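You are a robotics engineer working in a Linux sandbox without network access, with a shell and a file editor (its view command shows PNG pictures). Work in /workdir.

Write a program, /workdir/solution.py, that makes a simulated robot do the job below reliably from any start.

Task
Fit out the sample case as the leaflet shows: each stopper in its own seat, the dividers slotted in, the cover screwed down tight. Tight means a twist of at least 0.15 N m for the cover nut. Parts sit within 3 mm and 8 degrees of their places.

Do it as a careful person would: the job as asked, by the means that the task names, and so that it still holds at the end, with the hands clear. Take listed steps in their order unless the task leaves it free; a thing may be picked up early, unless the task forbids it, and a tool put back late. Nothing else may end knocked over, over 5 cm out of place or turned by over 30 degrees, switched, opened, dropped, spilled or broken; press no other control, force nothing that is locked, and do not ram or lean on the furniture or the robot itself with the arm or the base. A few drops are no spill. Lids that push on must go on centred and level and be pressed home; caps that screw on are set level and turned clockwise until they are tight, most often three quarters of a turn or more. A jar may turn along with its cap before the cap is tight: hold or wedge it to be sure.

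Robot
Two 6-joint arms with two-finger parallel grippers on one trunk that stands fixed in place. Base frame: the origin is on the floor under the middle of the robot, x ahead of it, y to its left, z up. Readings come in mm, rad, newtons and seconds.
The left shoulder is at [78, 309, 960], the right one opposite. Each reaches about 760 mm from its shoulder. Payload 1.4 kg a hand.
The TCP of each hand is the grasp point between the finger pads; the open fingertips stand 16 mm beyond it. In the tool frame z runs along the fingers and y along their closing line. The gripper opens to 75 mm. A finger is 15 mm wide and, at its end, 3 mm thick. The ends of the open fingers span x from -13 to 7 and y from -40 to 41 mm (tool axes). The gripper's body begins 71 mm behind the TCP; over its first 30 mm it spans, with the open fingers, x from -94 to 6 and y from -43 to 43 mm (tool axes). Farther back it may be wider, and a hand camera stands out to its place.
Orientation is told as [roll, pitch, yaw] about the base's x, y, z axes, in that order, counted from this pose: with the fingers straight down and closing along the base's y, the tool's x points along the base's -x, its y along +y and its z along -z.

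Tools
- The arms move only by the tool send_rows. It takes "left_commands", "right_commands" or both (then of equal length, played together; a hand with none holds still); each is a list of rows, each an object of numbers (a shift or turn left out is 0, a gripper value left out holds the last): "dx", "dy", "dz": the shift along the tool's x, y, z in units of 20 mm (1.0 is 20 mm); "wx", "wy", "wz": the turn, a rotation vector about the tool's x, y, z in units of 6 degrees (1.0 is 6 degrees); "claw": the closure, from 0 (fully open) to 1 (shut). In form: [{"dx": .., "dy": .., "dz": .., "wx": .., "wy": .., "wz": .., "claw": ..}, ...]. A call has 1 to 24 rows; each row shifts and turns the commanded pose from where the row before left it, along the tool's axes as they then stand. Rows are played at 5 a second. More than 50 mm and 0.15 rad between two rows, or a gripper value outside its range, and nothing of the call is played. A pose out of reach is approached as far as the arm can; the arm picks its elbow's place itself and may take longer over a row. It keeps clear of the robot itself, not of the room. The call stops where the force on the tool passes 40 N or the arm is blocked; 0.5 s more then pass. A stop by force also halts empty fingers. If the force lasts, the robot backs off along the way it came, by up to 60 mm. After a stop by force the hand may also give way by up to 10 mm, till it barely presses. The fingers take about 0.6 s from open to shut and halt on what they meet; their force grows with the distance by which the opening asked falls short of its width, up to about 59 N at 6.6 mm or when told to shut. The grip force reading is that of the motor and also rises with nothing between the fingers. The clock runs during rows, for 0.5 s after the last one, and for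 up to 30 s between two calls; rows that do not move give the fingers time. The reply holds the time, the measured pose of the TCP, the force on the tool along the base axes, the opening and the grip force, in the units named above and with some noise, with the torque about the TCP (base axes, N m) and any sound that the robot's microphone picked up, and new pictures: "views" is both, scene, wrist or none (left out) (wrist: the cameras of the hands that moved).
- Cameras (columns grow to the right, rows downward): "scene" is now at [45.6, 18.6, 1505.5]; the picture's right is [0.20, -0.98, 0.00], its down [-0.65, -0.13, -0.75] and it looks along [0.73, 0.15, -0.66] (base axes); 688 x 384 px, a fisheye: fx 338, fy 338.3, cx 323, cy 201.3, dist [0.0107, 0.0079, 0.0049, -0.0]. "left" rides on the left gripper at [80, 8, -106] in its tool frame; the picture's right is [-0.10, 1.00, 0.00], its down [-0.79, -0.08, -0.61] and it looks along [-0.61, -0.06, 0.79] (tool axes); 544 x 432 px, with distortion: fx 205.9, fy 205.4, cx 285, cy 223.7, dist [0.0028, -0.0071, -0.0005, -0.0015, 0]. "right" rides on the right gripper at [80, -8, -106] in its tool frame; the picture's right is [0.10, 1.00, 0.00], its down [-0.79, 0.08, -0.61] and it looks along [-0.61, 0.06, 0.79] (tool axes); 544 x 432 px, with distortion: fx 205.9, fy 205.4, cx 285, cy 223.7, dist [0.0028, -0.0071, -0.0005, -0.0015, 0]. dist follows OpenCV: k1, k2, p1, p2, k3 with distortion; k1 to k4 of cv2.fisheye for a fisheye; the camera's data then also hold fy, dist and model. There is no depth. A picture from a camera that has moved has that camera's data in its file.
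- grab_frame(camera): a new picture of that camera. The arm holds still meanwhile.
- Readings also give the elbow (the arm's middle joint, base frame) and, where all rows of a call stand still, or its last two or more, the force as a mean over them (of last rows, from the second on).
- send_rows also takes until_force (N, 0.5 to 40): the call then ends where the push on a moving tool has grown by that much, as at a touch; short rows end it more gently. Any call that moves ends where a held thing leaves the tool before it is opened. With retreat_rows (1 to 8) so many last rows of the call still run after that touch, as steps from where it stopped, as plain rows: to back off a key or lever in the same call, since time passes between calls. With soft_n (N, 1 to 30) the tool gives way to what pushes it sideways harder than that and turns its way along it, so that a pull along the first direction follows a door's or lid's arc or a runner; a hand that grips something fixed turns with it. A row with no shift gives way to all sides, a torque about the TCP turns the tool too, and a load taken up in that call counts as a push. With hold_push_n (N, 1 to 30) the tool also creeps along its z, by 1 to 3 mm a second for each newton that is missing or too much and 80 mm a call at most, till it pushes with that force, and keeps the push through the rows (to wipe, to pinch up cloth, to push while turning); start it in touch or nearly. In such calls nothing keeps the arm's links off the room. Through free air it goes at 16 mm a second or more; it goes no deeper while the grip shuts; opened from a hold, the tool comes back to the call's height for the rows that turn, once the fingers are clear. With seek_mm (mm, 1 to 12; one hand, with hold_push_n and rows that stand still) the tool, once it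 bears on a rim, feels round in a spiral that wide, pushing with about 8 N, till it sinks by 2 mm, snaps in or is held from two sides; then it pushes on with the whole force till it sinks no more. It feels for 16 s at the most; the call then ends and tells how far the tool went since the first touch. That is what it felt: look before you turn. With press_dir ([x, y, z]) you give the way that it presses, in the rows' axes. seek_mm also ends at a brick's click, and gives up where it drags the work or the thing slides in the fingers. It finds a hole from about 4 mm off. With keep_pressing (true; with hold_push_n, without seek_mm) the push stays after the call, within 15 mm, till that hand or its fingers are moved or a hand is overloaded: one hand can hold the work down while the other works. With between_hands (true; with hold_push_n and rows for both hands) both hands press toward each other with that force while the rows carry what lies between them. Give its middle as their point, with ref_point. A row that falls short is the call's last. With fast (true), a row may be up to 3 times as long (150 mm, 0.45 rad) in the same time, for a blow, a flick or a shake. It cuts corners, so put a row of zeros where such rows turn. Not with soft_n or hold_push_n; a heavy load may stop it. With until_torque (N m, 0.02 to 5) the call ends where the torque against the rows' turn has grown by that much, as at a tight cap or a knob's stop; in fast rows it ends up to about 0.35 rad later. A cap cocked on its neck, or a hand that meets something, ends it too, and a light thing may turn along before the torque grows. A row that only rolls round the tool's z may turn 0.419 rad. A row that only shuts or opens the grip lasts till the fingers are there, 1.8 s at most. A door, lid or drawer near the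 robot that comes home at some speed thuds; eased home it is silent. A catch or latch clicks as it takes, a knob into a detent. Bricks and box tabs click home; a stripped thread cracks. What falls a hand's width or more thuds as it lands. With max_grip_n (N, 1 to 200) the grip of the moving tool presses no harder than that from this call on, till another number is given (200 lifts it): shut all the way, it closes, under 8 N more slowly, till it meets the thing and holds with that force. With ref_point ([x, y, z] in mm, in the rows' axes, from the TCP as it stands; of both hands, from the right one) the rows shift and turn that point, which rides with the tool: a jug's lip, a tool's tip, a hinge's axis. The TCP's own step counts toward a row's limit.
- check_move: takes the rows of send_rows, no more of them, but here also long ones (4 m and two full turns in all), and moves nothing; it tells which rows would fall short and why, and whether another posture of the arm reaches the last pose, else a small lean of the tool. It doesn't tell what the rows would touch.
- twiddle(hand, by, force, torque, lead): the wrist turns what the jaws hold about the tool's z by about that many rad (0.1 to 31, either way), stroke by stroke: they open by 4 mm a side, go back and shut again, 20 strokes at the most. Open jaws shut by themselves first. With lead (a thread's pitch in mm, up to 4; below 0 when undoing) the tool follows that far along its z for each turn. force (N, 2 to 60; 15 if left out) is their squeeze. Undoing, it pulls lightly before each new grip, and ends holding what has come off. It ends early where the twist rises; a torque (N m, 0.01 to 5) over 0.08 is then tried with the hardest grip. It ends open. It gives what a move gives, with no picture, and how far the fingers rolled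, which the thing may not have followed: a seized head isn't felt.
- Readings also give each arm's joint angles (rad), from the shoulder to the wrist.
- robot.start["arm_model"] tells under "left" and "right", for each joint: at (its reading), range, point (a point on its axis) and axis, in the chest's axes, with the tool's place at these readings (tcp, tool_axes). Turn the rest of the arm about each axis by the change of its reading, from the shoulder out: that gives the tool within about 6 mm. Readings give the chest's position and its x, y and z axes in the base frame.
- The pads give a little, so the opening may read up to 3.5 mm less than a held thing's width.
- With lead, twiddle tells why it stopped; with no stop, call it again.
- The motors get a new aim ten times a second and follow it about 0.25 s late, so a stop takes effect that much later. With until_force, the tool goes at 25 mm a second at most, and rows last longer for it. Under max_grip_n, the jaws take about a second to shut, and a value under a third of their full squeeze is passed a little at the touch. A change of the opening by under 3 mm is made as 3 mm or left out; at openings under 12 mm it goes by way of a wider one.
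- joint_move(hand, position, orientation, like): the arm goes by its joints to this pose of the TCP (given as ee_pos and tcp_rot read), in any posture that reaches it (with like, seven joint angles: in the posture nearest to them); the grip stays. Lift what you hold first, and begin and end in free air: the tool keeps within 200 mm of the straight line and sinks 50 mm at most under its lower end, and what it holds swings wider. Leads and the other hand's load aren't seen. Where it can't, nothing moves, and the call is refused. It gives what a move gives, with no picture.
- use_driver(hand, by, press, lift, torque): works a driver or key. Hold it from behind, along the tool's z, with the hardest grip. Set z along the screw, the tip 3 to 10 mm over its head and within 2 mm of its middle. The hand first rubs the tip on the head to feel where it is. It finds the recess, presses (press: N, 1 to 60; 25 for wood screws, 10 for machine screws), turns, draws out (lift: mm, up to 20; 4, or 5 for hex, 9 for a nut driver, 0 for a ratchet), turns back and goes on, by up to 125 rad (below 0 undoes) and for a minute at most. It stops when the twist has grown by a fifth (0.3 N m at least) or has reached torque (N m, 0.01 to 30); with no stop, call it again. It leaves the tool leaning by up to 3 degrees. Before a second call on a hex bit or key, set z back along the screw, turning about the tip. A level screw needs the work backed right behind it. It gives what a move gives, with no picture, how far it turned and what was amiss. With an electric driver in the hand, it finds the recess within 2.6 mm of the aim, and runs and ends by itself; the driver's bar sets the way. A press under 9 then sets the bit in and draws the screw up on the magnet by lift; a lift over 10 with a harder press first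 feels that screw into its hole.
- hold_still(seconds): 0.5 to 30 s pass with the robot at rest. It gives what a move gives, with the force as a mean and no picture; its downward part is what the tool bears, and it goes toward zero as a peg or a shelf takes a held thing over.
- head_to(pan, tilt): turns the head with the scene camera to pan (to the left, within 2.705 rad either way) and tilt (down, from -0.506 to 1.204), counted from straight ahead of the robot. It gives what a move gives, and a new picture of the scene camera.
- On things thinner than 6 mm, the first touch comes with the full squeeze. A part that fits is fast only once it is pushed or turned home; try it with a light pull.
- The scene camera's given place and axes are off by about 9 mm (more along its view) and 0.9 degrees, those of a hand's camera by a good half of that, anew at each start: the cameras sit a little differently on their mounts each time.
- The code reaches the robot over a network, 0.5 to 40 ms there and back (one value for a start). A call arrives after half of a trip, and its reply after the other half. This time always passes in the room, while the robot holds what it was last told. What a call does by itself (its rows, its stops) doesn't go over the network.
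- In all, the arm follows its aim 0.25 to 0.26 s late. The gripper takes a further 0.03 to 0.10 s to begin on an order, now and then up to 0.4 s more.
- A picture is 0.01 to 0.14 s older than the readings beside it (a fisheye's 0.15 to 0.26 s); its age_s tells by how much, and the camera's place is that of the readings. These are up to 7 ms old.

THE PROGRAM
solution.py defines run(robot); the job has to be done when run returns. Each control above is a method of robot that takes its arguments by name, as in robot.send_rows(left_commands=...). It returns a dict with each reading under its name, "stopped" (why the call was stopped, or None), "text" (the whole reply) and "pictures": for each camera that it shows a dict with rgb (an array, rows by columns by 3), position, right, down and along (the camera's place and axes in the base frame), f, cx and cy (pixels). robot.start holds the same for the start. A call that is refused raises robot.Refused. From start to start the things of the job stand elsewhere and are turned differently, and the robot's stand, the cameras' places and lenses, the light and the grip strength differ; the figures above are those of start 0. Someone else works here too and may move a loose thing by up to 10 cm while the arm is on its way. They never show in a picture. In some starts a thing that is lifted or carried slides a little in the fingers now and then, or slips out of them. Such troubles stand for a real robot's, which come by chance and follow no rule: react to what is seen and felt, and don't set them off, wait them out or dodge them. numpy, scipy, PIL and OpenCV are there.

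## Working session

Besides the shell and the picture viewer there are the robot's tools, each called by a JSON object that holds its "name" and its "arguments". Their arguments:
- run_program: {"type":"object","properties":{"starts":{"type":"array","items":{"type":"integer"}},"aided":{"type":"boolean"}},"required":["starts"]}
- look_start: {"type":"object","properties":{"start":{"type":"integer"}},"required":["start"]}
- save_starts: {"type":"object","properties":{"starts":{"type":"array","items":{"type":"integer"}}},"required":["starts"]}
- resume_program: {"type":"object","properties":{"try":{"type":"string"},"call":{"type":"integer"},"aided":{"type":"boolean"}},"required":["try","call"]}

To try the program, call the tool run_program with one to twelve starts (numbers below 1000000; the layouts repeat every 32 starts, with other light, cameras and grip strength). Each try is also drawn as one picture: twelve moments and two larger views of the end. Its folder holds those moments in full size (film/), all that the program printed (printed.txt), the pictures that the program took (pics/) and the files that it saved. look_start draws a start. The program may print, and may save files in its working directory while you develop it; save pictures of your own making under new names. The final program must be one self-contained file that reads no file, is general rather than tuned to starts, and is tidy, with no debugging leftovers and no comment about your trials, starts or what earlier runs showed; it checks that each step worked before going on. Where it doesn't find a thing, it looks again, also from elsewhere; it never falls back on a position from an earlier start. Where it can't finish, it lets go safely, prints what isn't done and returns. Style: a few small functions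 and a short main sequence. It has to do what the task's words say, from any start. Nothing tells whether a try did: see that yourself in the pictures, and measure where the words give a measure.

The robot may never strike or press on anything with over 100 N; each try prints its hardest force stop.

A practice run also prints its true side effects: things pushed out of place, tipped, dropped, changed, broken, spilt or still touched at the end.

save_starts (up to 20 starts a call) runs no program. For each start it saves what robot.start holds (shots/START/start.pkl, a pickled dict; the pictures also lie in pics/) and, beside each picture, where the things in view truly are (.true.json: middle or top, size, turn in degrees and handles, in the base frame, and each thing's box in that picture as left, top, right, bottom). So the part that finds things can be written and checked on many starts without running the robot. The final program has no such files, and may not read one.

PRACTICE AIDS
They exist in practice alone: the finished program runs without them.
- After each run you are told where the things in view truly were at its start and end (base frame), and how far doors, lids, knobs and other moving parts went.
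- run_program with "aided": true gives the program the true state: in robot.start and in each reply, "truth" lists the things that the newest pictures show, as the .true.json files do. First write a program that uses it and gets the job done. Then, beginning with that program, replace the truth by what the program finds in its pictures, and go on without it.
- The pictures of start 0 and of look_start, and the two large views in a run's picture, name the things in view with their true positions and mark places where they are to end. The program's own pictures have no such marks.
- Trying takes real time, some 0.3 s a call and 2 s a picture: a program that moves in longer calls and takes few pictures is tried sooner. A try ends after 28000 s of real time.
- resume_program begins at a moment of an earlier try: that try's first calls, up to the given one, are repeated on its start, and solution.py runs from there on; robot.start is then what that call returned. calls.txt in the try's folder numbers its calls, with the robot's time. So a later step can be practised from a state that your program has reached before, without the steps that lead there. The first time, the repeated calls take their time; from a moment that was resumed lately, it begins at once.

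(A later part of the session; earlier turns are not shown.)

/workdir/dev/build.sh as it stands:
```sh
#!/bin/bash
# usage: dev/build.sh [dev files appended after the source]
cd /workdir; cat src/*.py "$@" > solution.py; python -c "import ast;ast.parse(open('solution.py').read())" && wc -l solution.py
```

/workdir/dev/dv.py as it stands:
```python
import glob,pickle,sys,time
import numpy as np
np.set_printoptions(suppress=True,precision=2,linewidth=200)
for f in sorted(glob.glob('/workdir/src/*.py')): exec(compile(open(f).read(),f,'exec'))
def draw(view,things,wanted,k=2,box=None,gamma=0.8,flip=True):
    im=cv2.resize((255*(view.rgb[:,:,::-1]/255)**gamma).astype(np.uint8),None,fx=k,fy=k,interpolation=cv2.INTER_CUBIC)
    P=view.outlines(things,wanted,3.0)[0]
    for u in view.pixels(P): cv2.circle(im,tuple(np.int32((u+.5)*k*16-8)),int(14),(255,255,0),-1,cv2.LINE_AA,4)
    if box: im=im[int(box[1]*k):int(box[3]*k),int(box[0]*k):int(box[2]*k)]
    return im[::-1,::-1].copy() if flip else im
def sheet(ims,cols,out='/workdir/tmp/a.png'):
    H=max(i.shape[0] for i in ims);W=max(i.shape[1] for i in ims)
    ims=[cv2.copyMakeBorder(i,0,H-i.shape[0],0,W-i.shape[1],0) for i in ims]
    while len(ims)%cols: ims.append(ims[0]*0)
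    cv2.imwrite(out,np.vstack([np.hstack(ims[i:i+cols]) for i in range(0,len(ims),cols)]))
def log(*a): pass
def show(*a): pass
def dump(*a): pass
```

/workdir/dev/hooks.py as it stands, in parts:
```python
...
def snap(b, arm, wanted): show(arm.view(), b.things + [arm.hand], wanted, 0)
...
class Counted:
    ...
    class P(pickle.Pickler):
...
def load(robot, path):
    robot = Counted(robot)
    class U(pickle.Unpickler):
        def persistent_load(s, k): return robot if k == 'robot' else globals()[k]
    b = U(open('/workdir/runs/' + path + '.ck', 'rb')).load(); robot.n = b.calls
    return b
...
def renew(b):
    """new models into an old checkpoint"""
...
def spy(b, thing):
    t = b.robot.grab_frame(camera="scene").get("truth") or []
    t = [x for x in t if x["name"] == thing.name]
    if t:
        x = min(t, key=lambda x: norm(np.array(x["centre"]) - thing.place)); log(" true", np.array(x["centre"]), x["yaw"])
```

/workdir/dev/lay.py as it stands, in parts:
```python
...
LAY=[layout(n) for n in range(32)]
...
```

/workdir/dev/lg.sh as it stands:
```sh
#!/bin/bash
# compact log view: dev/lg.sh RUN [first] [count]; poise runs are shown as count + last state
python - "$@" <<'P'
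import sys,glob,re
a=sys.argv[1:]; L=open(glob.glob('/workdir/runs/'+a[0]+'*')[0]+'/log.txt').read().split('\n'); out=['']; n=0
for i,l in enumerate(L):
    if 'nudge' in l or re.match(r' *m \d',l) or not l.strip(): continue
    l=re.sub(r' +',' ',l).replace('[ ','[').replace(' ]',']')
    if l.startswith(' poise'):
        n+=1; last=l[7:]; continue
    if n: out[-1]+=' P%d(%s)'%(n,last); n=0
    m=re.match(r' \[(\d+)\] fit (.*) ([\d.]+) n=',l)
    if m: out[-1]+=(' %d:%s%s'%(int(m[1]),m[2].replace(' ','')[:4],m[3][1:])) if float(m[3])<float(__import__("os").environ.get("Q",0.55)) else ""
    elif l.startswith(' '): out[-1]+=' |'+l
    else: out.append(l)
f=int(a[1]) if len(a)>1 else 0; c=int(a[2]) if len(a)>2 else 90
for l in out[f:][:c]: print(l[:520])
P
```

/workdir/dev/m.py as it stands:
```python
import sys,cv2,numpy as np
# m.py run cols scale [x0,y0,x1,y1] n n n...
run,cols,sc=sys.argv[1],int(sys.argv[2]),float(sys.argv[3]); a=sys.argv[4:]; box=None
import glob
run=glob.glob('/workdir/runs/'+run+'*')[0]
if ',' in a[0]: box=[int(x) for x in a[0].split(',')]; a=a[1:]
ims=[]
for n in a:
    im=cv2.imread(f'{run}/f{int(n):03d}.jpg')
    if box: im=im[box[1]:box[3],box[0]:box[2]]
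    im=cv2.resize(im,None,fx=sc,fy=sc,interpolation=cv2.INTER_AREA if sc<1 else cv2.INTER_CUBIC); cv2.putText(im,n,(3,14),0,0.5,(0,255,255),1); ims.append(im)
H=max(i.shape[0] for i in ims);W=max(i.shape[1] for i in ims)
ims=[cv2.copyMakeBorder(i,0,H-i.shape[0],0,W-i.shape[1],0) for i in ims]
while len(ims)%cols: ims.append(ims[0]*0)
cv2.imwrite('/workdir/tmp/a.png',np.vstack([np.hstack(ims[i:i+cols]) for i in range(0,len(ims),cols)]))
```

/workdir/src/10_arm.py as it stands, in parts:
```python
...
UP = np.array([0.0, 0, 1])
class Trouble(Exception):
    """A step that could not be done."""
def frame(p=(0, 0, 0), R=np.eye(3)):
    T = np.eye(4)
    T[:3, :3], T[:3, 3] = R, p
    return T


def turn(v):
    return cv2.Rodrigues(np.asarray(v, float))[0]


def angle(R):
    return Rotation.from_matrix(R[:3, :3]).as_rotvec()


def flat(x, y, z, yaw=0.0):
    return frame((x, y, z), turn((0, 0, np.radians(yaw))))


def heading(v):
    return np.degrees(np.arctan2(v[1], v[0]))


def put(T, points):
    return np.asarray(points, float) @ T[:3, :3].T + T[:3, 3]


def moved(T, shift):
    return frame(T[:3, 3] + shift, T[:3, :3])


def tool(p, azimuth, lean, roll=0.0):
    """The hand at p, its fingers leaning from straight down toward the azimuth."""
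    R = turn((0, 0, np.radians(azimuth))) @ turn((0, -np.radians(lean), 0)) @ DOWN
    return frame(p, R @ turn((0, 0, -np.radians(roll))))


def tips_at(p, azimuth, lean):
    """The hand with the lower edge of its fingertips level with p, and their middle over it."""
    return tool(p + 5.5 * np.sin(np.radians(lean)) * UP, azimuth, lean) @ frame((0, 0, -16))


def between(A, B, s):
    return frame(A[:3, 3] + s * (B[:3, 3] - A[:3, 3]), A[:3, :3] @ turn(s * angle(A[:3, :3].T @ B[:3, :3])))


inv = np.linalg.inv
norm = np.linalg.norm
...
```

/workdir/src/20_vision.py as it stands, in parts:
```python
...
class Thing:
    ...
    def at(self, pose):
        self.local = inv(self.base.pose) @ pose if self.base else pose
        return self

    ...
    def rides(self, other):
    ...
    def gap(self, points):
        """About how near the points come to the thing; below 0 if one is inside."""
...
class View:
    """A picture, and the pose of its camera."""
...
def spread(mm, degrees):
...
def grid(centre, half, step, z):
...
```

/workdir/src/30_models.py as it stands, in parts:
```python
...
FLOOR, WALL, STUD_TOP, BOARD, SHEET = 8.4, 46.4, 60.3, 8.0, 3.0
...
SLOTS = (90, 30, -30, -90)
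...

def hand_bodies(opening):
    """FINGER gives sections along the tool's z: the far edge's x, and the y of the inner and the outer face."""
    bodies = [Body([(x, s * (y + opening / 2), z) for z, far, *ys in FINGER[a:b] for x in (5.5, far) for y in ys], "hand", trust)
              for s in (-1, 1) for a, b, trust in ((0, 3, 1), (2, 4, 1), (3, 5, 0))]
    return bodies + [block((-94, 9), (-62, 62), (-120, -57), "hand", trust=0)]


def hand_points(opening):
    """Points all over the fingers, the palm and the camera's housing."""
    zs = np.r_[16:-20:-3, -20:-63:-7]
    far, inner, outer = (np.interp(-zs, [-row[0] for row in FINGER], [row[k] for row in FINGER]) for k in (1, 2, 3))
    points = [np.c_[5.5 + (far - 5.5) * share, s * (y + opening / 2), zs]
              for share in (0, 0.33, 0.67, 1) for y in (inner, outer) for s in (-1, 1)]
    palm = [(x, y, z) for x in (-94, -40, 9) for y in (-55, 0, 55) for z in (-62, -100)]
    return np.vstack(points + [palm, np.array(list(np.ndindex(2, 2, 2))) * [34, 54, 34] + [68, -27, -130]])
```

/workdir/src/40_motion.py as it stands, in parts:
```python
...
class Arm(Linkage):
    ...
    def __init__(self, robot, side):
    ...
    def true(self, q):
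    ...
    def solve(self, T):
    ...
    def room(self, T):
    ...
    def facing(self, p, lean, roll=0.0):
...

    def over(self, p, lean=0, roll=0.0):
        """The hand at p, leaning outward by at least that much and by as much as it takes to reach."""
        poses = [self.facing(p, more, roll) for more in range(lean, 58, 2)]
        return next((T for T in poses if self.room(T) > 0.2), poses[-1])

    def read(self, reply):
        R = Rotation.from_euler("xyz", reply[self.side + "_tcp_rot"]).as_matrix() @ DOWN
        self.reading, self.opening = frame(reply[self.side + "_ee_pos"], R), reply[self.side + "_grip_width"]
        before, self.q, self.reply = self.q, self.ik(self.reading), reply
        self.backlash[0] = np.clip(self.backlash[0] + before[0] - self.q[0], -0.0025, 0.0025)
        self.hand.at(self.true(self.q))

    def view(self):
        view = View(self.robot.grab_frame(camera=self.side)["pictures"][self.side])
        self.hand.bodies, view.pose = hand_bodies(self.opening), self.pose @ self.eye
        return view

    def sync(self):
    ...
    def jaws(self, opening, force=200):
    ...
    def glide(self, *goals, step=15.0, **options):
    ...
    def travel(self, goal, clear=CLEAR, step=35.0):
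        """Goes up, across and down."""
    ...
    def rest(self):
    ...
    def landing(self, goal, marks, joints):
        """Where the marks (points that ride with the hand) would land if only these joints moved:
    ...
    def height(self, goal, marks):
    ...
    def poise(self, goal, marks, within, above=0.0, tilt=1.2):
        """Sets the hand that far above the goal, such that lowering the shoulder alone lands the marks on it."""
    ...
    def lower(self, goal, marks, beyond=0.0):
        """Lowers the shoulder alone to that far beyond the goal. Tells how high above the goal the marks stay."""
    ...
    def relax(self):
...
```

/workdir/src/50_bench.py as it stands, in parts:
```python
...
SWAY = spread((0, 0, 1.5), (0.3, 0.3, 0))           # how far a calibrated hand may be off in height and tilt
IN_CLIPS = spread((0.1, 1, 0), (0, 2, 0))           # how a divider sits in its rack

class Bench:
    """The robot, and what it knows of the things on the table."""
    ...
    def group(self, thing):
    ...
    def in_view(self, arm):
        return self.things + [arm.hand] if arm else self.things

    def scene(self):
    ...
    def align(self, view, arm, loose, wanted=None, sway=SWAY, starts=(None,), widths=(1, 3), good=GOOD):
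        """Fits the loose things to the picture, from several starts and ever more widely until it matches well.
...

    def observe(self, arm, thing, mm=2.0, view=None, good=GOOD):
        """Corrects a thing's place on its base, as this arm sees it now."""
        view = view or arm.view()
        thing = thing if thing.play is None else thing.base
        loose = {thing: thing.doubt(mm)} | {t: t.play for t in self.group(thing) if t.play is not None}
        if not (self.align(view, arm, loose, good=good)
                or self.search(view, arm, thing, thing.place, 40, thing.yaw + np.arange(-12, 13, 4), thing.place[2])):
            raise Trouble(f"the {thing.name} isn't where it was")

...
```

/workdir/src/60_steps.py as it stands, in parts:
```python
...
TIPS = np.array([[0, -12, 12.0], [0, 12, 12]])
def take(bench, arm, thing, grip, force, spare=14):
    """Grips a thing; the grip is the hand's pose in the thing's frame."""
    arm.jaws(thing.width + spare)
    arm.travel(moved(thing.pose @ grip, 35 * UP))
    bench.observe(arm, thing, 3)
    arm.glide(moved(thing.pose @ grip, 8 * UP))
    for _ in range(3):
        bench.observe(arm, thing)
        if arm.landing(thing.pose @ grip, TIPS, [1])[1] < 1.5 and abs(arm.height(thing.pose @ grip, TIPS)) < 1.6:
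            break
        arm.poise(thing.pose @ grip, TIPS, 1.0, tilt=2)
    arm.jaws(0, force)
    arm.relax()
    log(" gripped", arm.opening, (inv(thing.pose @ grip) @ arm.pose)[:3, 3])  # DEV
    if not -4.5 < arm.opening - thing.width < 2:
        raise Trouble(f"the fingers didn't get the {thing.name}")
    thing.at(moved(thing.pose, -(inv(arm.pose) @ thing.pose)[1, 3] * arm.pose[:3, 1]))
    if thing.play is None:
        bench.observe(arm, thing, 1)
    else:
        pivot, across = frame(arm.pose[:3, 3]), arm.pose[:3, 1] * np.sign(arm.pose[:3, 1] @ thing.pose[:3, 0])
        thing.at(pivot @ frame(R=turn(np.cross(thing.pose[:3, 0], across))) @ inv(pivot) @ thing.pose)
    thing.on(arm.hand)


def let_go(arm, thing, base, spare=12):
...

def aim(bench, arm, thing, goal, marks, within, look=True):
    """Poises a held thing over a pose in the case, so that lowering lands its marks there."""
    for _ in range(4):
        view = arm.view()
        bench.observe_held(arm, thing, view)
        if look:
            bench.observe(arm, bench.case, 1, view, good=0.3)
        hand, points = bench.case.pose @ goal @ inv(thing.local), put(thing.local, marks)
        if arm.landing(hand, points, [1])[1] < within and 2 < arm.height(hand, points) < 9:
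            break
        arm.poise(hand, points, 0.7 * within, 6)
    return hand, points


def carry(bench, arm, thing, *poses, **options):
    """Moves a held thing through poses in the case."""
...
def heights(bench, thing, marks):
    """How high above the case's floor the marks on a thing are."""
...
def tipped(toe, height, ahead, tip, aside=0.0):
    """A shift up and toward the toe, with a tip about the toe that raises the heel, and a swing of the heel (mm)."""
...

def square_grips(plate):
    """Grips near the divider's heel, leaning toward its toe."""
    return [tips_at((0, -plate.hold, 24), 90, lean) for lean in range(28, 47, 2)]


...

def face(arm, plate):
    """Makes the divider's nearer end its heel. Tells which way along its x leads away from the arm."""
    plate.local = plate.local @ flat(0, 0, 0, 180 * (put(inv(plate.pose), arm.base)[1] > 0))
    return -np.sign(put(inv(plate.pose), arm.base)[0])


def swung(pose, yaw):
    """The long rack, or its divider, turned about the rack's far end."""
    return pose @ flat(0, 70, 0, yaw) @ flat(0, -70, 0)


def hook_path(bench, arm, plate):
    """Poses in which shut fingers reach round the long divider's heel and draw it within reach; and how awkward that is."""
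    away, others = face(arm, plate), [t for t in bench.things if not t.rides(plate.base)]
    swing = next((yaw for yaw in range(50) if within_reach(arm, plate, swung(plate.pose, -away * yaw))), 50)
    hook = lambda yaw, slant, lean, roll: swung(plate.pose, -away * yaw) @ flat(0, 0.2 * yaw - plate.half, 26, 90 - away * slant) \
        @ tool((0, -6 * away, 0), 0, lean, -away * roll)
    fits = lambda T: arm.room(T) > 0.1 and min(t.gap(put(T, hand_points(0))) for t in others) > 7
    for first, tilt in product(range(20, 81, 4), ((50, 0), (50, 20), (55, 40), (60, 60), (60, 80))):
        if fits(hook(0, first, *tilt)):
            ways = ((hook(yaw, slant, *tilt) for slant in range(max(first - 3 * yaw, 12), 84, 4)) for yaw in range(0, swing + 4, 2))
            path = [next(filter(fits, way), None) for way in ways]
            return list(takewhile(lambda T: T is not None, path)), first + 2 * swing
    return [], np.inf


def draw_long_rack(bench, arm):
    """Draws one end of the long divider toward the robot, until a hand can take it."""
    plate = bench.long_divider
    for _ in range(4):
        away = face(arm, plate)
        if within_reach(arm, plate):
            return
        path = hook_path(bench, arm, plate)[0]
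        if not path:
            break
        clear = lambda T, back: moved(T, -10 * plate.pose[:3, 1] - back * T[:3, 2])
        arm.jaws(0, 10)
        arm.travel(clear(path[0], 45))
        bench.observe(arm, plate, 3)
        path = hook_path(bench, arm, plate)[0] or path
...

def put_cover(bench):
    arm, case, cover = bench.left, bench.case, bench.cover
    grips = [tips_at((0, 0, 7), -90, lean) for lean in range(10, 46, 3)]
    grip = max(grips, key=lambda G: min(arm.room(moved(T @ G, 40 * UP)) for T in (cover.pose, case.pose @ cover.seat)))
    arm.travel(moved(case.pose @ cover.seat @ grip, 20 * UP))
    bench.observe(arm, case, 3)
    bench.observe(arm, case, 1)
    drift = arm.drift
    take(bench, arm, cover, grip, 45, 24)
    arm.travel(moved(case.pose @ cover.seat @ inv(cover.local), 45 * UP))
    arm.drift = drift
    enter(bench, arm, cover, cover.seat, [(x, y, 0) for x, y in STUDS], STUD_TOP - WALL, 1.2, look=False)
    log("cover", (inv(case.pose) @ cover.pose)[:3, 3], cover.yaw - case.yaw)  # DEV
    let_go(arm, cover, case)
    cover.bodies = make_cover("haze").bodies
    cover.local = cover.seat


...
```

View /workdir/tmp/a.png

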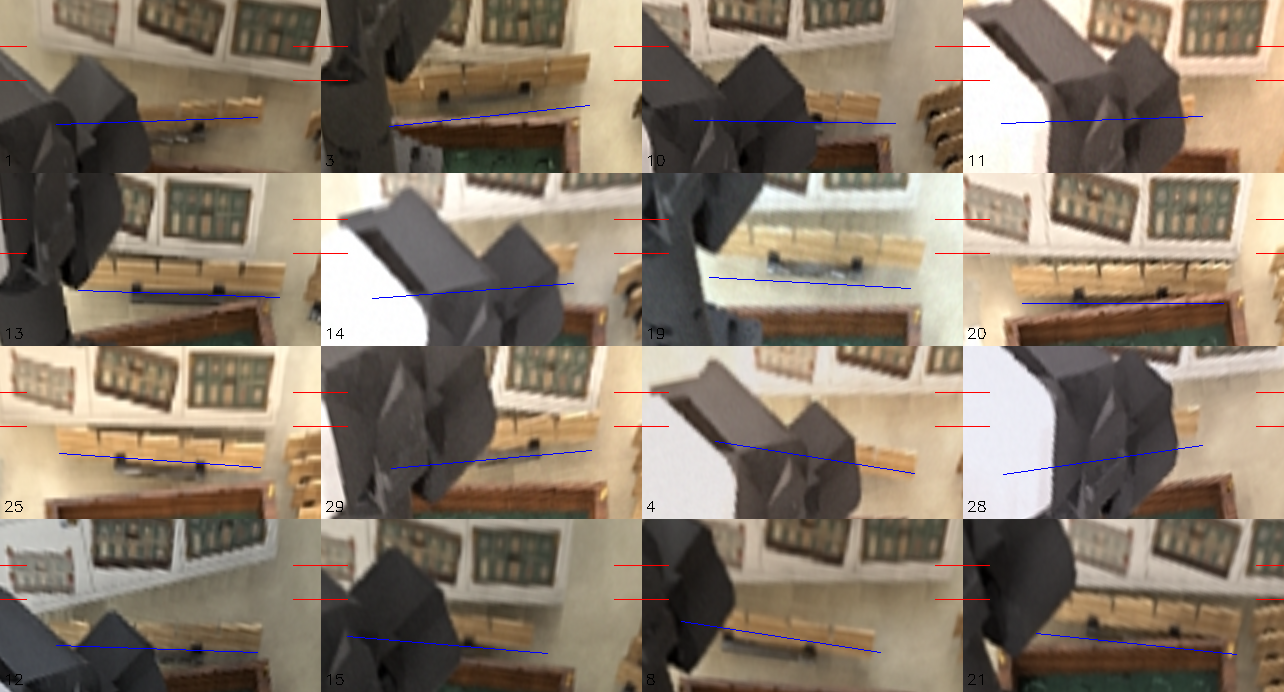

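```bash
cd /workdir && python - <<'E'
s=open('src/60_steps.py').read()
a=s.index('def square_grips'); b=s.index('def put_cover')
new='''def face(arm, plate):
    """Makes the divider's nearer end its heel. Tells which way along its x leads away from the arm."""
    plate.local = plate.local @ flat(0, 0, 0, 180 * (put(inv(plate.pose), arm.base)[1] > 0))
    return -np.sign(put(inv(plate.pose), arm.base)[0])


def upright(plate):
    return flat(*plate.place, plate.yaw)


def square_grip(arm, plate, pose, margin=0.1):
    """A grip near the heel of a divider in that pose, or None. Its clips let it tilt a little toward the arm."""
    away = -np.sign(put(inv(pose), arm.base)[0])
    grips = (frame(R=turn((0, -away * tilt, 0))) @ tips_at((0, -plate.hold, 24), 90, lean)
             for tilt in (0, 0.06) for lean in range(30, 47, 4))
    return next((G for G in grips if arm.room(pose @ G) > margin), None)


def astride(bench, arm, plate, grip, opening):
    """Lowers the open fingers to both sides of a divider."""
    arm.jaws(opening)
    arm.travel(arm.lifted(upright(plate) @ grip, 28))
    bench.observe(arm, plate, good=0.3)
    arm.poise(upright(plate) @ grip, TIPS, 2, 22, tilt=3)
    arm.lower(upright(plate) @ grip, TIPS)


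def swung(pose, yaw):
    """The long rack, or its divider, turned about the point that stays when its heel is moved."""
    return pose @ flat(0, 40, 0, yaw) @ flat(0, -40, 0)


def plan_hook(bench, arm, plate):
    """How to draw the long divider within reach with one pad behind its top edge: cost, grip, opening and shift."""
    away, pose = face(arm, plate), upright(plate)
    swing = next((yaw for yaw in range(50) if square_grip(arm, plate, swung(pose, -away * yaw)) is not None), 50)
    shift = put(swung(pose, -away * min(swing + 3, 20)), (0, -130, 0)) - put(pose, (0, -130, 0))
    wedge = lambda slant, lean, _: np.degrees(np.arctan(np.tan(np.radians(lean)) * np.sin(np.radians(slant))))
    others = [t for t in bench.things if t is not plate]
    for (slant, lean, roll), opening in product(sorted(product(range(15, 80, 5), range(36, 61, 3), range(15, 76, 15)),
                                                       key=lambda way: max(wedge(*way), 30) + 0.1 * way[2]), (30, 42)):
        grip = tool((5 * away, -130, 37), 90 - away * slant, lean, away * roll) \\
            @ frame((-5.5, away * opening / 2, 12 / np.cos(np.radians(lean)) - 16))
        if arm.room(pose @ grip) > 0.06:
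            points = put(pose @ grip, hand_points(opening))
            if min(t.gap(np.vstack([points, points + shift])) for t in others) > 7 \\
                    and plate.gap(points) > 0 and plate.gap(points + 6 * away * pose[:3, 0]) > 1:
                return wedge(slant, lean, roll) + 2 * swing, grip, opening, shift - 5 * away * pose[:3, 0]
    return np.inf, None, 0, None


def draw_long_rack(bench, arm):
    """Draws one end of the long divider toward the robot, until a hand can take it."""
    plate = bench.long_divider
    for _ in range(6):
        away = face(arm, plate)
        arm.jaws(75)
        arm.travel(arm.over(put(plate.pose, (-60 * away, -60, 85)), 25))
        bench.observe(arm, plate, 6)
        log(" rack", plate.base.place, plate.base.yaw, plate.local[:3, 3], np.degrees(angle(plate.local)))  # DEV
        spy(bench, plate)  # DEV
        if square_grip(arm, plate, upright(plate)) is not None:
            return
        cost, grip, opening, shift = plan_hook(bench, arm, plate)
        if grip is None:
            break
        log("hook", arm.side, cost, grip[:3, 2], opening, shift)  # DEV
        astride(bench, arm, plate, grip, opening)
        snap(bench, arm, [plate.base, plate]); goal = moved(arm.pose, shift); log(" off", (inv(upright(plate)) @ arm.pose - grip)[:3, 3])  # DEV
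        arm.glide(moved(arm.pose, shift), step=3, push=0.5)
        rack = inv(upright(plate)) @ plate.base.pose
        plate.base.at(swung(upright(plate), -away * np.degrees((norm(shift) - 5) / 170)) @ rack)
        snap(bench, arm, [plate.base, plate]); log(" off", (arm.pose - goal)[:3, 3])  # DEV
        arm.glide(arm.lifted(arm.pose, 35), step=6)
    raise Trouble("the long divider stays out of reach")


def turn_back(bench, arm, rack, home):
    """Pushes the nearer clip of the empty long rack until the rack stands about as it stood."""
    for _ in range(3):
        if abs(heading((inv(home) @ rack.pose)[:3, 0])) < 17:
            return
        end = min((-60, 60), key=lambda y: put(rack.pose, (0, y, 0))[0])
        start, goal = put(rack.pose, (-30, end, 8)), put(between(rack.pose, home, 0.7), (-13, end, 8))
        tips = lambda p: arm.over(p + 3 * UP, 30, 70, ahead=16)
        arm.jaws(10)
        arm.travel(arm.lifted(tips(start), 25))
        bench.observe(arm, rack, 3, good=0.3)
        arm.lower(tips(put(rack.pose, (-30, end, 8))), TIPS)
        arm.glide(tips(goal), step=3)
        snap(bench, arm, [rack]); log(" off", (arm.pose - tips(goal))[:3, 3])  # DEV
        rack.at(between(rack.pose, home, 0.7))
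        arm.glide(arm.lifted(tips(start), 40))
        bench.observe(arm, rack, 6, good=0.3)
        log(" turned back", rack.place, rack.yaw)  # DEV
    raise Trouble("the long rack stays turned")


def drag_rack(bench, arm, plate, goal):
    """Slides the short rack toward a pose, by one of its dividers. The jaws first turn it square to them."""
    rack, away = plate.base, face(arm, plate)
    forks = ((tips_at((0, -plate.hold, 25), 90 - away * slant, lean), slant) for slant in range(0, 60, 2) for lean in (34, 40, 46))
    grip, slant = next((G, slant) for G, slant in forks if arm.room(upright(plate) @ G) > 0.08 or slant == 58)
    log("fork", slant, rack.place, rack.yaw)  # DEV
    astride(bench, arm, plate, moved(grip, (6 * away * np.sin(np.radians(slant)), 0, 0)),
            20 * np.tan(np.radians(slant)) + 18 / np.cos(np.radians(slant)))
    pivot = frame(put(plate.pose, (0, -plate.hold, 0)))
    arm.jaws(0, 30)
    rack.at(pivot @ flat(0, 0, 0, -away * slant) @ inv(pivot) @ rack.pose)
    bench.observe(arm, plate, 5, good=0.3)
    log(" turned", rack.place, rack.yaw, arm.opening, np.degrees(angle(plate.local)))  # DEV
    hold = inv(rack.pose) @ arm.pose
    way = [rack.pose] + list(takewhile(lambda T: arm.room(T @ hold) > 0.05, (between(rack.pose, goal, k / 20) for k in range(1, 21))))
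    arm.glide(way[-1] @ hold, step=5)
    rack.at(way[-1])
    arm.relax()
    arm.jaws(20)
    arm.glide(arm.lifted(arm.pose, 30))
    bench.observe(arm, plate, 4, good=0.3)
    log(" dragged", len(way), rack.place, rack.yaw, goal[:3, 3], heading(goal[:3, 0]))  # DEV


def handy_place(bench, arm, rack, plates):
    """The nearest pose of the rack, clear of the other things, in which all its dividers are within reach."""
    away, others = face(arm, plates[0]), [t for t in bench.things[1:] if not t.rides(rack)]
    outline = grid((0, 0), (72, 72), 8, 4).reshape(-1, 3)
    moves = sorted(product(range(0, 80, 4), range(-50, 1, 10), range(-30, 31, 10)), key=lambda m: m[0] + 0.3 * np.hypot(*m[1:]))
    for swing, x, y in moves:
        pose = moved(rack.pose @ flat(0, 0, 0, -away * swing), (x, y, 0))
        if all(square_grip(arm, p, moved(pose, (15, 0, 0)) @ p.local) is not None for p in plates[::-1]) \\
                and min(t.gap(put(pose, outline)) for t in others) > 2:
            return pose
    raise Trouble("there is no room to turn the short rack")


def slot_in(bench, arm, plate, seat, helper):
    """Sets the divider's toe into its slot, pushes it to the slot's back and lowers the heel into the other one."""
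    toe, heel = ends = np.array([[0, plate.half, 0], [0, -plate.half, 0]])
    depth, tip = WALL - FLOOR, 9

    def sunk():
        bench.observe_across(helper, plate)
        log(" sunk", put(inv(bench.case.pose @ seat) @ plate.pose, ends) - ends - depth * UP)  # DEV
        return depth - heights(bench, plate, ends)

    for shift in (0, 1.4, -1.4, 0, 2.8, -2.8):
        start = lambda height: seat @ frame((shift, 0, 0)) @ tipped(toe, height, -1.5, tip)
        carry(bench, arm, plate, start(depth + 10))
        arm.lower(*aim(bench, arm, plate, start(depth), ends, 0.9, helper=helper), 6)
        spy(bench, plate)  # DEV
        if sunk()[0] < 3:
            continue
        for aside in (0, 3, -3):
            carry(bench, arm, plate, seat @ tipped(toe, depth - 8, 1.5, 0, aside), step=2, push=1)
            if sunk().min() > 3:
                break
        else:
            continue
        for aside in (0, 3, -3):
            carry(bench, arm, plate, seat @ tipped(toe, -2, 0, 0, aside), step=4, push=1.5)
            log(" down", heights(bench, plate, ends))  # DEV
            if heights(bench, plate, ends).mean() < 4:
                return
    raise Trouble(f"the {plate.name} doesn't go into its slots")


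def put_divider(bench, arm, plate, seat):
    case, helper = bench.case, bench.other(arm)
    grip = square_grip(arm, plate, upright(plate), 0.05)
    if grip is None:
        raise Trouble(f"the {plate.name} is out of reach")
    log(plate.name, grip[:3, 2])  # DEV
    take(bench, arm, plate, grip, 200)
    arm.glide(arm.lifted(arm.pose, 20), step=4)
    away = -np.sign(put(inv(case.pose @ seat), helper.base)[0])
    helper.jaws(75)
    helper.travel(case.pose @ seat @ tool((-110 * away, plate.half - 90, 115), 90 - 75 * away, 25))
    arm.travel(moved(case.pose @ seat @ inv(plate.local), 65 * UP))
    bench.observe(arm, case, 3)
    slot_in(bench, arm, plate, seat, helper)
    let_go(arm, plate, case, 10)
    plate.local = seat
    arm.glide(moved(arm.pose, 25 * UP), step=5)
    spy(bench, plate)  # DEV


def put_dividers(bench):
    plate, home = bench.long_divider, bench.long_rack.pose
    arm = min(bench.arms, key=lambda arm: plan_hook(bench, arm, plate)[0])
    draw_long_rack(bench, arm)
    put_divider(bench, arm, plate, flat(0, 0, FLOOR, 90 - 90 * arm.sign))
    bench.other(arm).rest()
    turn_back(bench, arm, bench.long_rack, home)
    arm.rest()
    arm, rack, home = bench.right, bench.short_rack, bench.short_rack.pose
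    plates = bench.short_dividers
    for plate in plates:
        face(arm, plate)
    drag_rack(bench, arm, plates[0], handy_place(bench, arm, rack, plates))
    for plate, y in zip(plates[::-1], SLOTS):
        if plate is plates[0]:
            drag_rack(bench, arm, plate, home)
        put_divider(bench, arm, plate, flat(0, y, FLOOR, -90))


'''
s=s[:a]+new+s[b:]
s=s.replace('''def aim(bench, arm, thing, goal, marks, within, look=True):''','''def aim(bench, arm, thing, goal, marks, within, look=True, helper=None):''')
s=s.replace('''            bench.observe(arm, bench.case, 1, view, good=0.3)
''','''            bench.observe(arm, bench.case, 1, view, good=0.3)
        if helper:
            bench.observe_across(helper, thing)
''')
s=s.replace('''    arm.jaws(thing.width + spare)
    arm.travel(moved(thing.pose @ grip, 35 * UP))
    bench.observe(arm, thing, 3)
    arm.glide(moved(thing.pose @ grip, 8 * UP))
    for _ in range(3):
        bench.observe(arm, thing)
        if arm.landing(thing.pose @ grip, TIPS, [1])[1] < 1.5 and abs(arm.height(thing.pose @ grip, TIPS)) < 1.6:
            break
        arm.poise(thing.pose @ grip, TIPS, 1.0, tilt=2)
''','''    goal = lambda: upright(thing) @ grip
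    arm.jaws(thing.width + spare)
    arm.travel(arm.lifted(goal(), 35))
    bench.observe(arm, thing, 3)
    arm.glide(arm.lifted(goal(), 8))
    for _ in range(3):
        bench.observe(arm, thing)
        if arm.landing(goal(), TIPS, [1])[1] < 1.5 and abs(arm.height(goal(), TIPS)) < 1.6:
            break
        arm.poise(goal(), TIPS, 1.0, tilt=2)
''')
open('src/60_steps.py','w').write(s)

s=open('src/40_motion.py').read()
s=s.replace('''    def over(self, p, lean=0, roll=0.0):
        """The hand at p, leaning outward by at least that much and by as much as it takes to reach."""
        poses = [self.facing(p, more, roll) for more in range(lean, 58, 2)]
        return next((T for T in poses if self.room(T) > 0.2), poses[-1])
''','''    def over(self, p, lean=0, roll=0.0, ahead=0.0):
        """The hand at p, or that far behind it, leaning outward by at least that much and by as much as it takes to reach."""
        poses = [self.facing(p, more, roll) @ frame((0, 0, -ahead)) for more in range(lean, 58, 2)]
        return next((T for T in poses if self.room(T) > 0.2), poses[-1])

    def lifted(self, T, mm):
        """The pose raised by the shoulder alone, which takes no more reach."""
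        return self.true(self.solve(T) - [0, mm / norm(T[:2, 3] - self.base[:2]), 0, 0, 0, 0])
''')
open('src/40_motion.py','w').write(s)

s=open('src/50_bench.py').read()
s=s.replace('''IN_CLIPS = spread((0.1, 1, 0), (0, 2, 0)) ''','''IN_CLIPS = spread((0.1, 2, 0), (0, 2, 0)) ''')
s=s.replace('''        return self.things + [arm.hand] if arm else self.things
''','''        return self.things + [self.left.hand, self.right.hand] if arm else self.things

    def other(self, arm):
        return self.left if arm is self.right else self.right
''')
s=s.replace('''    def observe(self, arm, thing, mm=2.0''','''    def observe_across(self, helper, plate):
        """Corrects a held divider's place within its own plane, as the other hand sees it against the case."""
        view = helper.view()
        self.align(view, helper, {}, self.group(self.case), spread(2, 0.4), good=0.3)
        return self.align(view, helper, {plate: spread((0, 1.5, 1.5), (1.2, 0, 0))}, sway=np.zeros(6), good=0.3)

    def observe(self, arm, thing, mm=2.0''')
open('src/50_bench.py','w').write(s)
s=open('src/40_motion.py').read()
s=s.replace('''        self.hand.at(self.true(self.q))

    def view(self):
        view = View(self.robot.grab_frame(camera=self.side)["pictures"][self.side])
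        self.hand.bodies, view.pose = hand_bodies(self.opening), self.pose @ self.eye
        return view
''','''        self.hand.at(self.true(self.q)).bodies = hand_bodies(round(self.opening))

    def view(self):
        return View(self.robot.grab_frame(camera=self.side)["pictures"][self.side], self.pose @ self.eye)
''')
open('src/40_motion.py','w').write(s)
s=open('src/30_models.py').read()
s=s.replace('def hand_bodies','@cache\ndef hand_bodies').replace('def hand_points','@cache\ndef hand_points')
open('src/30_models.py','w').write(s)
s=open('src/10_arm.py').read()
s='from functools import cache\n'+s
open('src/10_arm.py','w').write(s)
E
sed -i 's/hand_bodies(round(self.opening))/hand_bodies(round(self.opening, 1))/' src/40_motion.py; python --version
cat > dev/r2.py <<'E'
exec(open('/workdir/dev/dv.py').read()); __name__='x'; exec(open('/workdir/dev/lay.py').read())
def mk(n):
    class A(Arm):
        def sync(s): pass
    rb=start(n); global Arm0
    b=Bench.__new__(Bench); g=globals(); old=g['Arm']; g['Arm']=A; Bench.__init__(b,rb); g['Arm']=old
    Y=LAY[n]; b.case.at(flat(440,0,740)); b.tray.at(Y['tray']); b.long_rack.at(Y['long']); b.short_rack.at(Y['short']); b.cover.at(flat(640,310,740,90))
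    b.things+=[b.case,b.tray,b.long_rack,b.short_rack,b.long_divider,b.cover]+b.short_dividers
    return b
for n in range(32):
    b=mk(n); t=time.time(); o=[]
    b.long_rack.at(moved(b.long_rack.pose,(5,0,0)))
    for a in b.arms:
        c,G,w,sh=plan_hook(b,a,b.long_divider); o.append('%s %.0f'%(a.side[0],c)+(' sw%d'%next(y for y in range(60) if square_grip(a,b.long_divider,swung(upright(b.long_divider),-face(a,b.long_divider)*y)) is not None) if G is not None else ''))
    t1=time.time()-t; t=time.time(); a=b.right; P=b.short_dividers; [face(a,p) for p in P]; home=b.short_rack.pose; b.things.remove(b.long_divider)
    try:
        H=handy_place(b,a,b.short_rack,P); d=inv(home)@H
        k=next(k for k in range(20,-1,-1) if square_grip(a,P[0],between(H,home,k/20)@P[0].local) is not None); e=inv(home)@between(H,home,k/20)
        o.append('short yaw %.0f -> turn %.0f shift %s left %.0f %.0f'%(heading(home[:,0]),heading(d[:,0]),(H-home)[:2,3].round(),heading(e[:,0]),norm(e[:2,3])))
    except Trouble as e: o.append(str(e))
    print(n,*o,'%.1f %.1f'%(t1,time.time()-t))
E
python dev/r2.py
```

```text
Python 3.13.15
0 l 66 sw19 r 72 sw21 short yaw -28 -> turn -28 shift [0. 0.] left 0 0 0.1 0.2
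1 l 90 sw26 r inf short yaw 24 -> turn 20 shift [-40. -10.] left -0 0 0.4 0.2
2 l 66 sw18 r inf short yaw 7 -> turn 48 shift [0. 0.] left 12 0 0.2 0.3
3 l 85 sw25 r inf short yaw 34 -> turn 16 shift [-20.   0.] left 0 0 0.3 0.1
4 l inf r 79 sw23 short yaw 15 -> turn 40 shift [0. 0.] left 4 0 0.2 0.3
5 l inf r 78 sw23 short yaw 33 -> turn 24 shift [-20.   0.] left -0 0 0.3 0.2
6 l 108 sw30 r 65 sw19 short yaw -12 -> turn -48 shift [0. 0.] left -5 0 0.2 0.4
7 l 97 sw28 r 72 sw21 short yaw 18 -> turn 40 shift [-50. -10.] left 14 18 0.2 0.4
8 l inf r 78 sw23 short yaw 13 -> turn 32 shift [-40.   0.] left 6 8 0.3 0.3
9 l 105 sw30 r 72 sw21 short yaw -5 -> turn 56 shift [0. 0.] left 20 0 0.2 0.4
10 l 97 sw28 r 101 sw27 short yaw 21 -> turn 32 shift [-20. -10.] left 3 2 0.3 0.3
11 l 86 sw25 r inf short yaw -26 -> turn -28 shift [-10.   0.] left 0 0 0.3 0.2
12 l 90 sw26 r 76 sw23 short yaw -16 -> turn -32 shift [-50.  10.] left -10 15 0.2 0.3
13 l inf r 86 sw25 short yaw -24 -> turn -28 shift [-50.  10.] left -6 10 0.3 0.3
14 l 86 sw25 r inf short yaw 26 -> turn 32 shift [0. 0.] left -0 0 0.3 0.2
15 l 101 sw29 r 83 sw24 short yaw -28 -> turn -16 shift [-30.   0.] left 0 0 0.2 0.1
16 l inf r 70 sw20 short yaw -33 -> turn -24 shift [-40.   0.] left 0 0 0.2 0.2
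17 l 109 sw31 r 74 sw22 short yaw 26 -> turn 28 shift [-20.   0.] left -0 0 0.2 0.2
18 l 55 sw15 r 60 sw16 short yaw 19 -> turn 28 shift [-40. -20.] left 4 7 0.1 0.3
19 l inf r 105 sw29 short yaw -13 -> turn -36 shift [-40.   0.] left -11 12 0.3 0.3
20 l 83 sw24 r 84 sw24 short yaw 6 -> turn 48 shift [-10. -10.] left 17 5 0.2 0.4
21 l inf r 70 sw20 short yaw 8 -> turn 44 shift [0. 0.] left 9 0 0.3 0.3
22 l inf r 72 sw21 short yaw -15 -> turn -36 shift [-10.   0.] left -4 1 0.2 0.3
23 l 72 sw21 r 107 sw31 short yaw 36 -> turn 20 shift [-40.  10.] left -0 0 0.2 0.2
24 l 97 sw28 r 74 sw22 short yaw -8 -> turn -44 shift [-30.   0.] left -15 11 0.2 0.4
25 l inf r 102 sw27 short yaw 10 -> turn 44 shift [-30.   0.] left 15 10 0.4 0.4
26 l inf r 69 sw20 short yaw -6 -> turn -44 shift [-40.  20.] left -18 18 0.2 0.4
27 l 64 sw17 r 110 sw31 short yaw 2 -> turn 48 shift [-50. -10.] left 22 23 0.2 0.5
28 l 76 sw23 r inf short yaw -16 -> turn -40 shift [0. 0.] left -6 0 0.2 0.3
29 l 95 sw27 r inf short yaw 0 -> turn -48 shift [-20.  10.] left -17 8 0.3 0.4
30 l 70 sw21 r 72 sw21 short yaw 15 -> turn 32 shift [-20.   0.] left 3 2 0.1 0.2
31 l inf r 49 sw13 short yaw 9 -> turn 52 shift [0. 0.] left 13 0 0.2 0.4
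```

```bash
cd /workdir && sed -i 's/m\[0\] + 0.3 \* np.hypot/m[0] + 0.6 * np.hypot/' src/60_steps.py && cat > dev/x8.py <<'E'
def main(robot):
    b=renew(load(robot,'018_start0/drawn'))
    for a in b.arms: a.hand.bodies=hand_bodies(round(a.opening,1))
    try: put_dividers(b)
    except Trouble as e: log(e)
E
dev/build.sh dev/hooks.py dev/x8.py
```

```text
1447 solution.py
```

{"name": "resume_program", "arguments": {"try": "018_start0", "call": 171, "aided": true}}

```text
start 0: the program ran to its end; ended at 396 s after 168 calls; force stops 0; side effects: show spine is still touched; picture: runs/031_start0/film.png
truly, at the start (base frame, mm): sample case middle [582.0, 12.0, 770.0], turned -90.0 degrees; long wine cork middle [457.0, -399.0, 760.0], turned -95.0 degrees; natural wine cork middle [470.0, -246.0, 760.0], turned -95.0 degrees; fat sparkling cork middle [452.0, -450.0, 763.0], turned -95.0 degrees; dark granule cork middle [465.0, -297.0, 759.0], turned -95.0 degrees; short wine cork middle [461.0, -348.0, 759.0], turned -95.0 degrees; plastic-top stopper middle [533.0, -354.0, 764.0], turned -95.0 degrees; wood-top stopper middle [524.0, -456.0, 765.0], turned -95.0 degrees; jar bung middle [542.0, -253.0, 760.0], turned -95.0 degrees; metal-top stopper middle [537.0, -303.0, 764.0], turned -95.0 degrees; tapered flask cork middle [528.0, -405.0, 764.0], turned -95.0 degrees; long divider middle [705.0, -27.0, 766.0], turned -88.0 degrees; short divider middle [642.0, -307.0, 766.0], turned -118.0 degrees; short divider middle [673.0, -324.0, 766.0], turned -118.0 degrees; short divider middle [705.0, -341.0, 766.0], turned -118.0 degrees; short divider middle [737.0, -358.0, 766.0], turned -118.0 degrees
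truly, at the end (base frame, mm): sample case middle [443.0, -2.0, 770.0], turned -92.0 degrees; long wine cork middle [457.0, -399.0, 760.0], turned -95.0 degrees; natural wine cork middle [470.0, -246.0, 760.0], turned -95.0 degrees; fat sparkling cork middle [452.0, -450.0, 763.0], turned -95.0 degrees; dark granule cork middle [465.0, -297.0, 759.0], turned -95.0 degrees; short wine cork middle [461.0, -348.0, 759.0], turned -95.0 degrees; plastic-top stopper middle [533.0, -354.0, 764.0], turned -95.0 degrees; wood-top stopper middle [524.0, -456.0, 765.0], turned -95.0 degrees; jar bung middle [542.0, -253.0, 760.0], turned -95.0 degrees; metal-top stopper middle [537.0, -303.0, 764.0], turned -95.0 degrees; tapered flask cork middle [528.0, -405.0, 764.0], turned -95.0 degrees; long divider middle [443.0, 0.0, 803.0], turned -93.0 degrees; short divider middle [642.0, -307.0, 766.0], turned -118.0 degrees; short divider middle [673.0, -324.0, 766.0], turned -118.0 degrees; short divider middle [705.0, -341.0, 766.0], turned -118.0 degrees; short divider middle [737.0, -358.0, 766.0], turned -118.0 degrees
```

```bash
cd /workdir && sed -i 's/l\[:520\]/l[:int(__import__("os").environ.get("W",700))]/' dev/lg.sh; Q=0.5 dev/lg.sh 031
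```

```text
 | rack [704.72 -15.15 740.] 2.65 [-0. 0.22 8.] [-3.13 0. 179.97] | true [705. -27. 766.] -88.00
hook left 64.19 [-0.34 0.73 -0.59] 42 [-62.6 -13.16 0.] P1(1.95 1.19 h 23.5) 3:long.00 | off [-1.97 0.26 0.72] 4:long.00 | off [-1.94 4.62 -10.34] | rack [693.1 -18.41 740.] 21.61 [0.02 0.92 8.] [-6.07 0. 179.9] | true [692. -29. 766.] -69.00
long divider [-0.04 0.67 -0.74] P16(2.08 1.13 h -5.4) P7(0.41 0.65 h 0.2) P15(0.39 0.78 h 0.9) | gripped 2.90 [-0.57 0.81 -0.35] 15:long.31 P5(0.42 0.88 h 7.2) | true [440. -1. 808.] -93.00 | sunk [[2.37 -1.28 -1.77] | [2.88 -1.16 6.89]] P6(0.61 0.27 h 5.3) | true [438. -2. 807.] -93.00 | sunk [[3.48 0.03 -3.17] | [3.5 0.12 4.24]] | sunk [[2.04 4.88 -3.79] | [1.29 4.89 -6.5]] | down [12.13 1.85] | down [12.53 2.25] | down [10.6 2.07] 38:long.18 P6(0.54 0.18 h 5.4) P6(0.19 0.35 h 5.0) P3(0.46 0.10 h 6.6) | true [442. -1. 807.] -93.00 | sunk [[-0.18 -2.16 -2.74] | [-0.55 -2.05 5.19]] P5(0.39 0.34 h 7.1) | true [440. -2. 807.] -93.00 | sunk [[1.73 -0.29 -2.49] | [2.2 -0.21 4.32]] P4(0.32 0.57 h
the long divider doesn't go into its slots
```

```bash
cd /workdir && W=3000 Q=0.4 dev/lg.sh 031 2 1 | cut -c650-2200; grep -E "^  \[0(1[4-9]|2[0-9])" runs/031_start0/log.txt | paste -sd' ' | tr -s ' '; python dev/m.py 031 2 0.6 4 22 23 25
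```

```text
.73 -0.29 -2.49] | [2.2 -0.21 4.32]] P4(0.32 0.57 h 5.5) | true [437. -2. 808.] -93.00 | sunk [[5.8 -0.19 -2.6] | [4.82 -0.05 6.51]] P6(0.41 0.62 h 6.2) | true [443. -1. 808.] -93.00 | sunk [[-1.38 -2.28 -3.57] | [-1.32 -2.05 8.08]] | sunk [[-2.3 -2.26 -5.42] | [-0.04 -2.2 0.]] | sunk [[-2.12 -2.02 -4.67] | [0.23 -1.98 0.18]] | sunk [[-1.04 -2.28 -3.87] | [-0.4 -2.25 -0.2]]
 [014] fit case 0.80 n=265 [015] fit long divid 0.31 n=153 [016] fit long divid 0.74 n=166 [017] fit long divid 0.90 n=49 [018] fit case 0.71 n=306 [019] fit case 0.83 n=263 [020] fit long divid 0.74 n=150 [021] fit case 0.85 n=209 [022] fit long divid 0.77 n=163 [023] fit long divid 0.93 n=51 [024] fit case 0.72 n=319 [025] fit case 0.82 n=262 [026] fit long divid 0.70 n=152 [027] fit long divid 0.88 n=50 [028] fit case 0.72 n=310 [029] fit case 0.86 n=260
```

View /workdir/tmp/a.png

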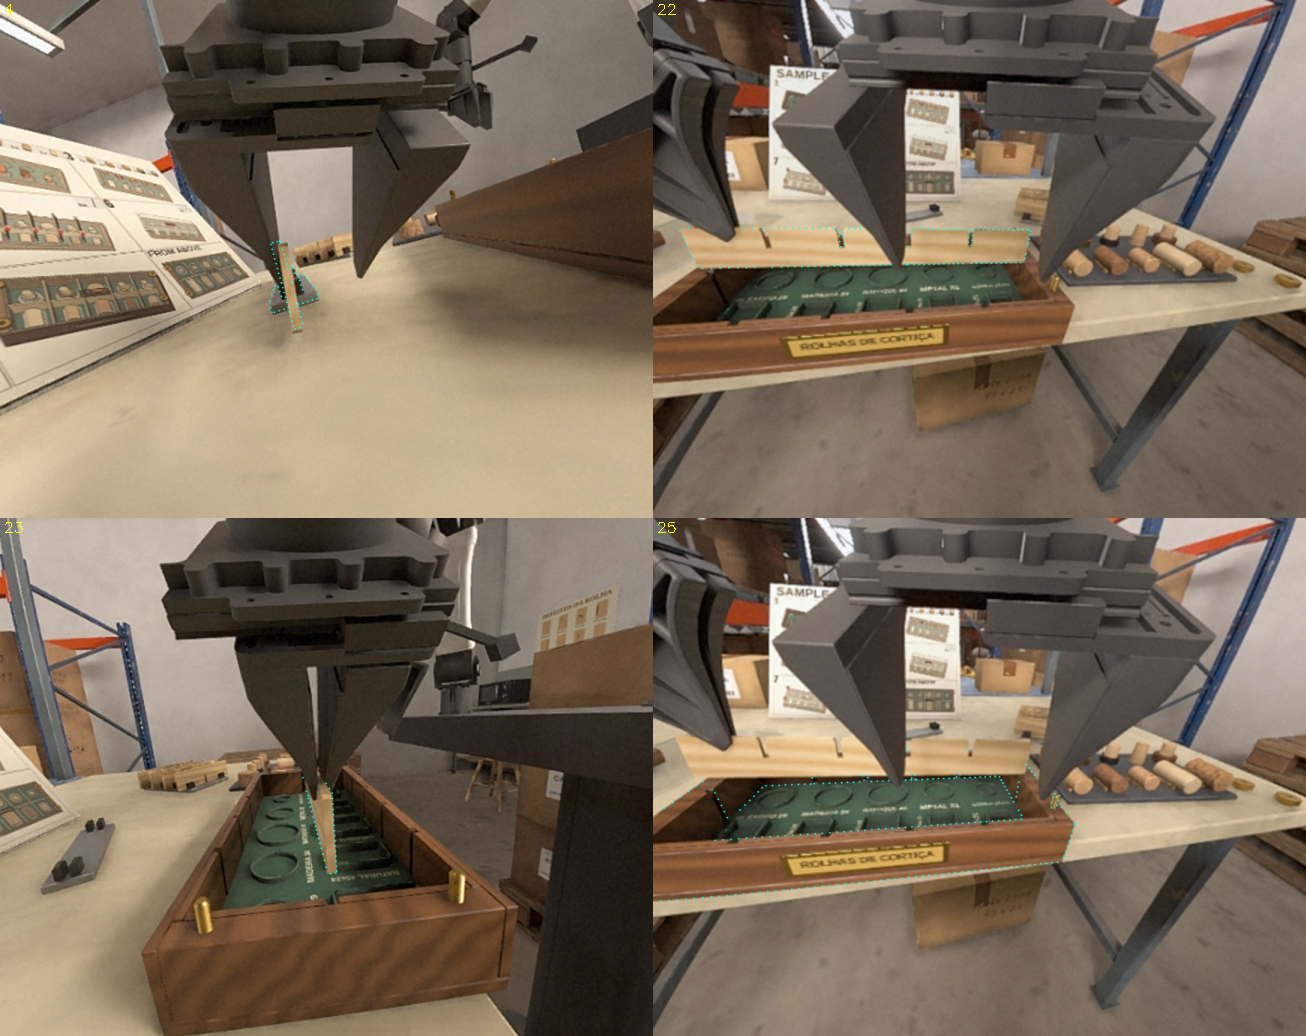

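```bash
cd /workdir && grep -E "fit|sunk" runs/031_start0/log.txt | grep -B1 sunk | grep fit | tr -s ' ' | cut -c1-7 | paste -sd' '; python dev/m.py 031 4 2.0 540,350,700,500 20 22 30 32 34 46 48 50
```

```text
 [022]   [032]   [034]   [053]   [063]   [073]   [083]   [085]   [087]   [089] 
```

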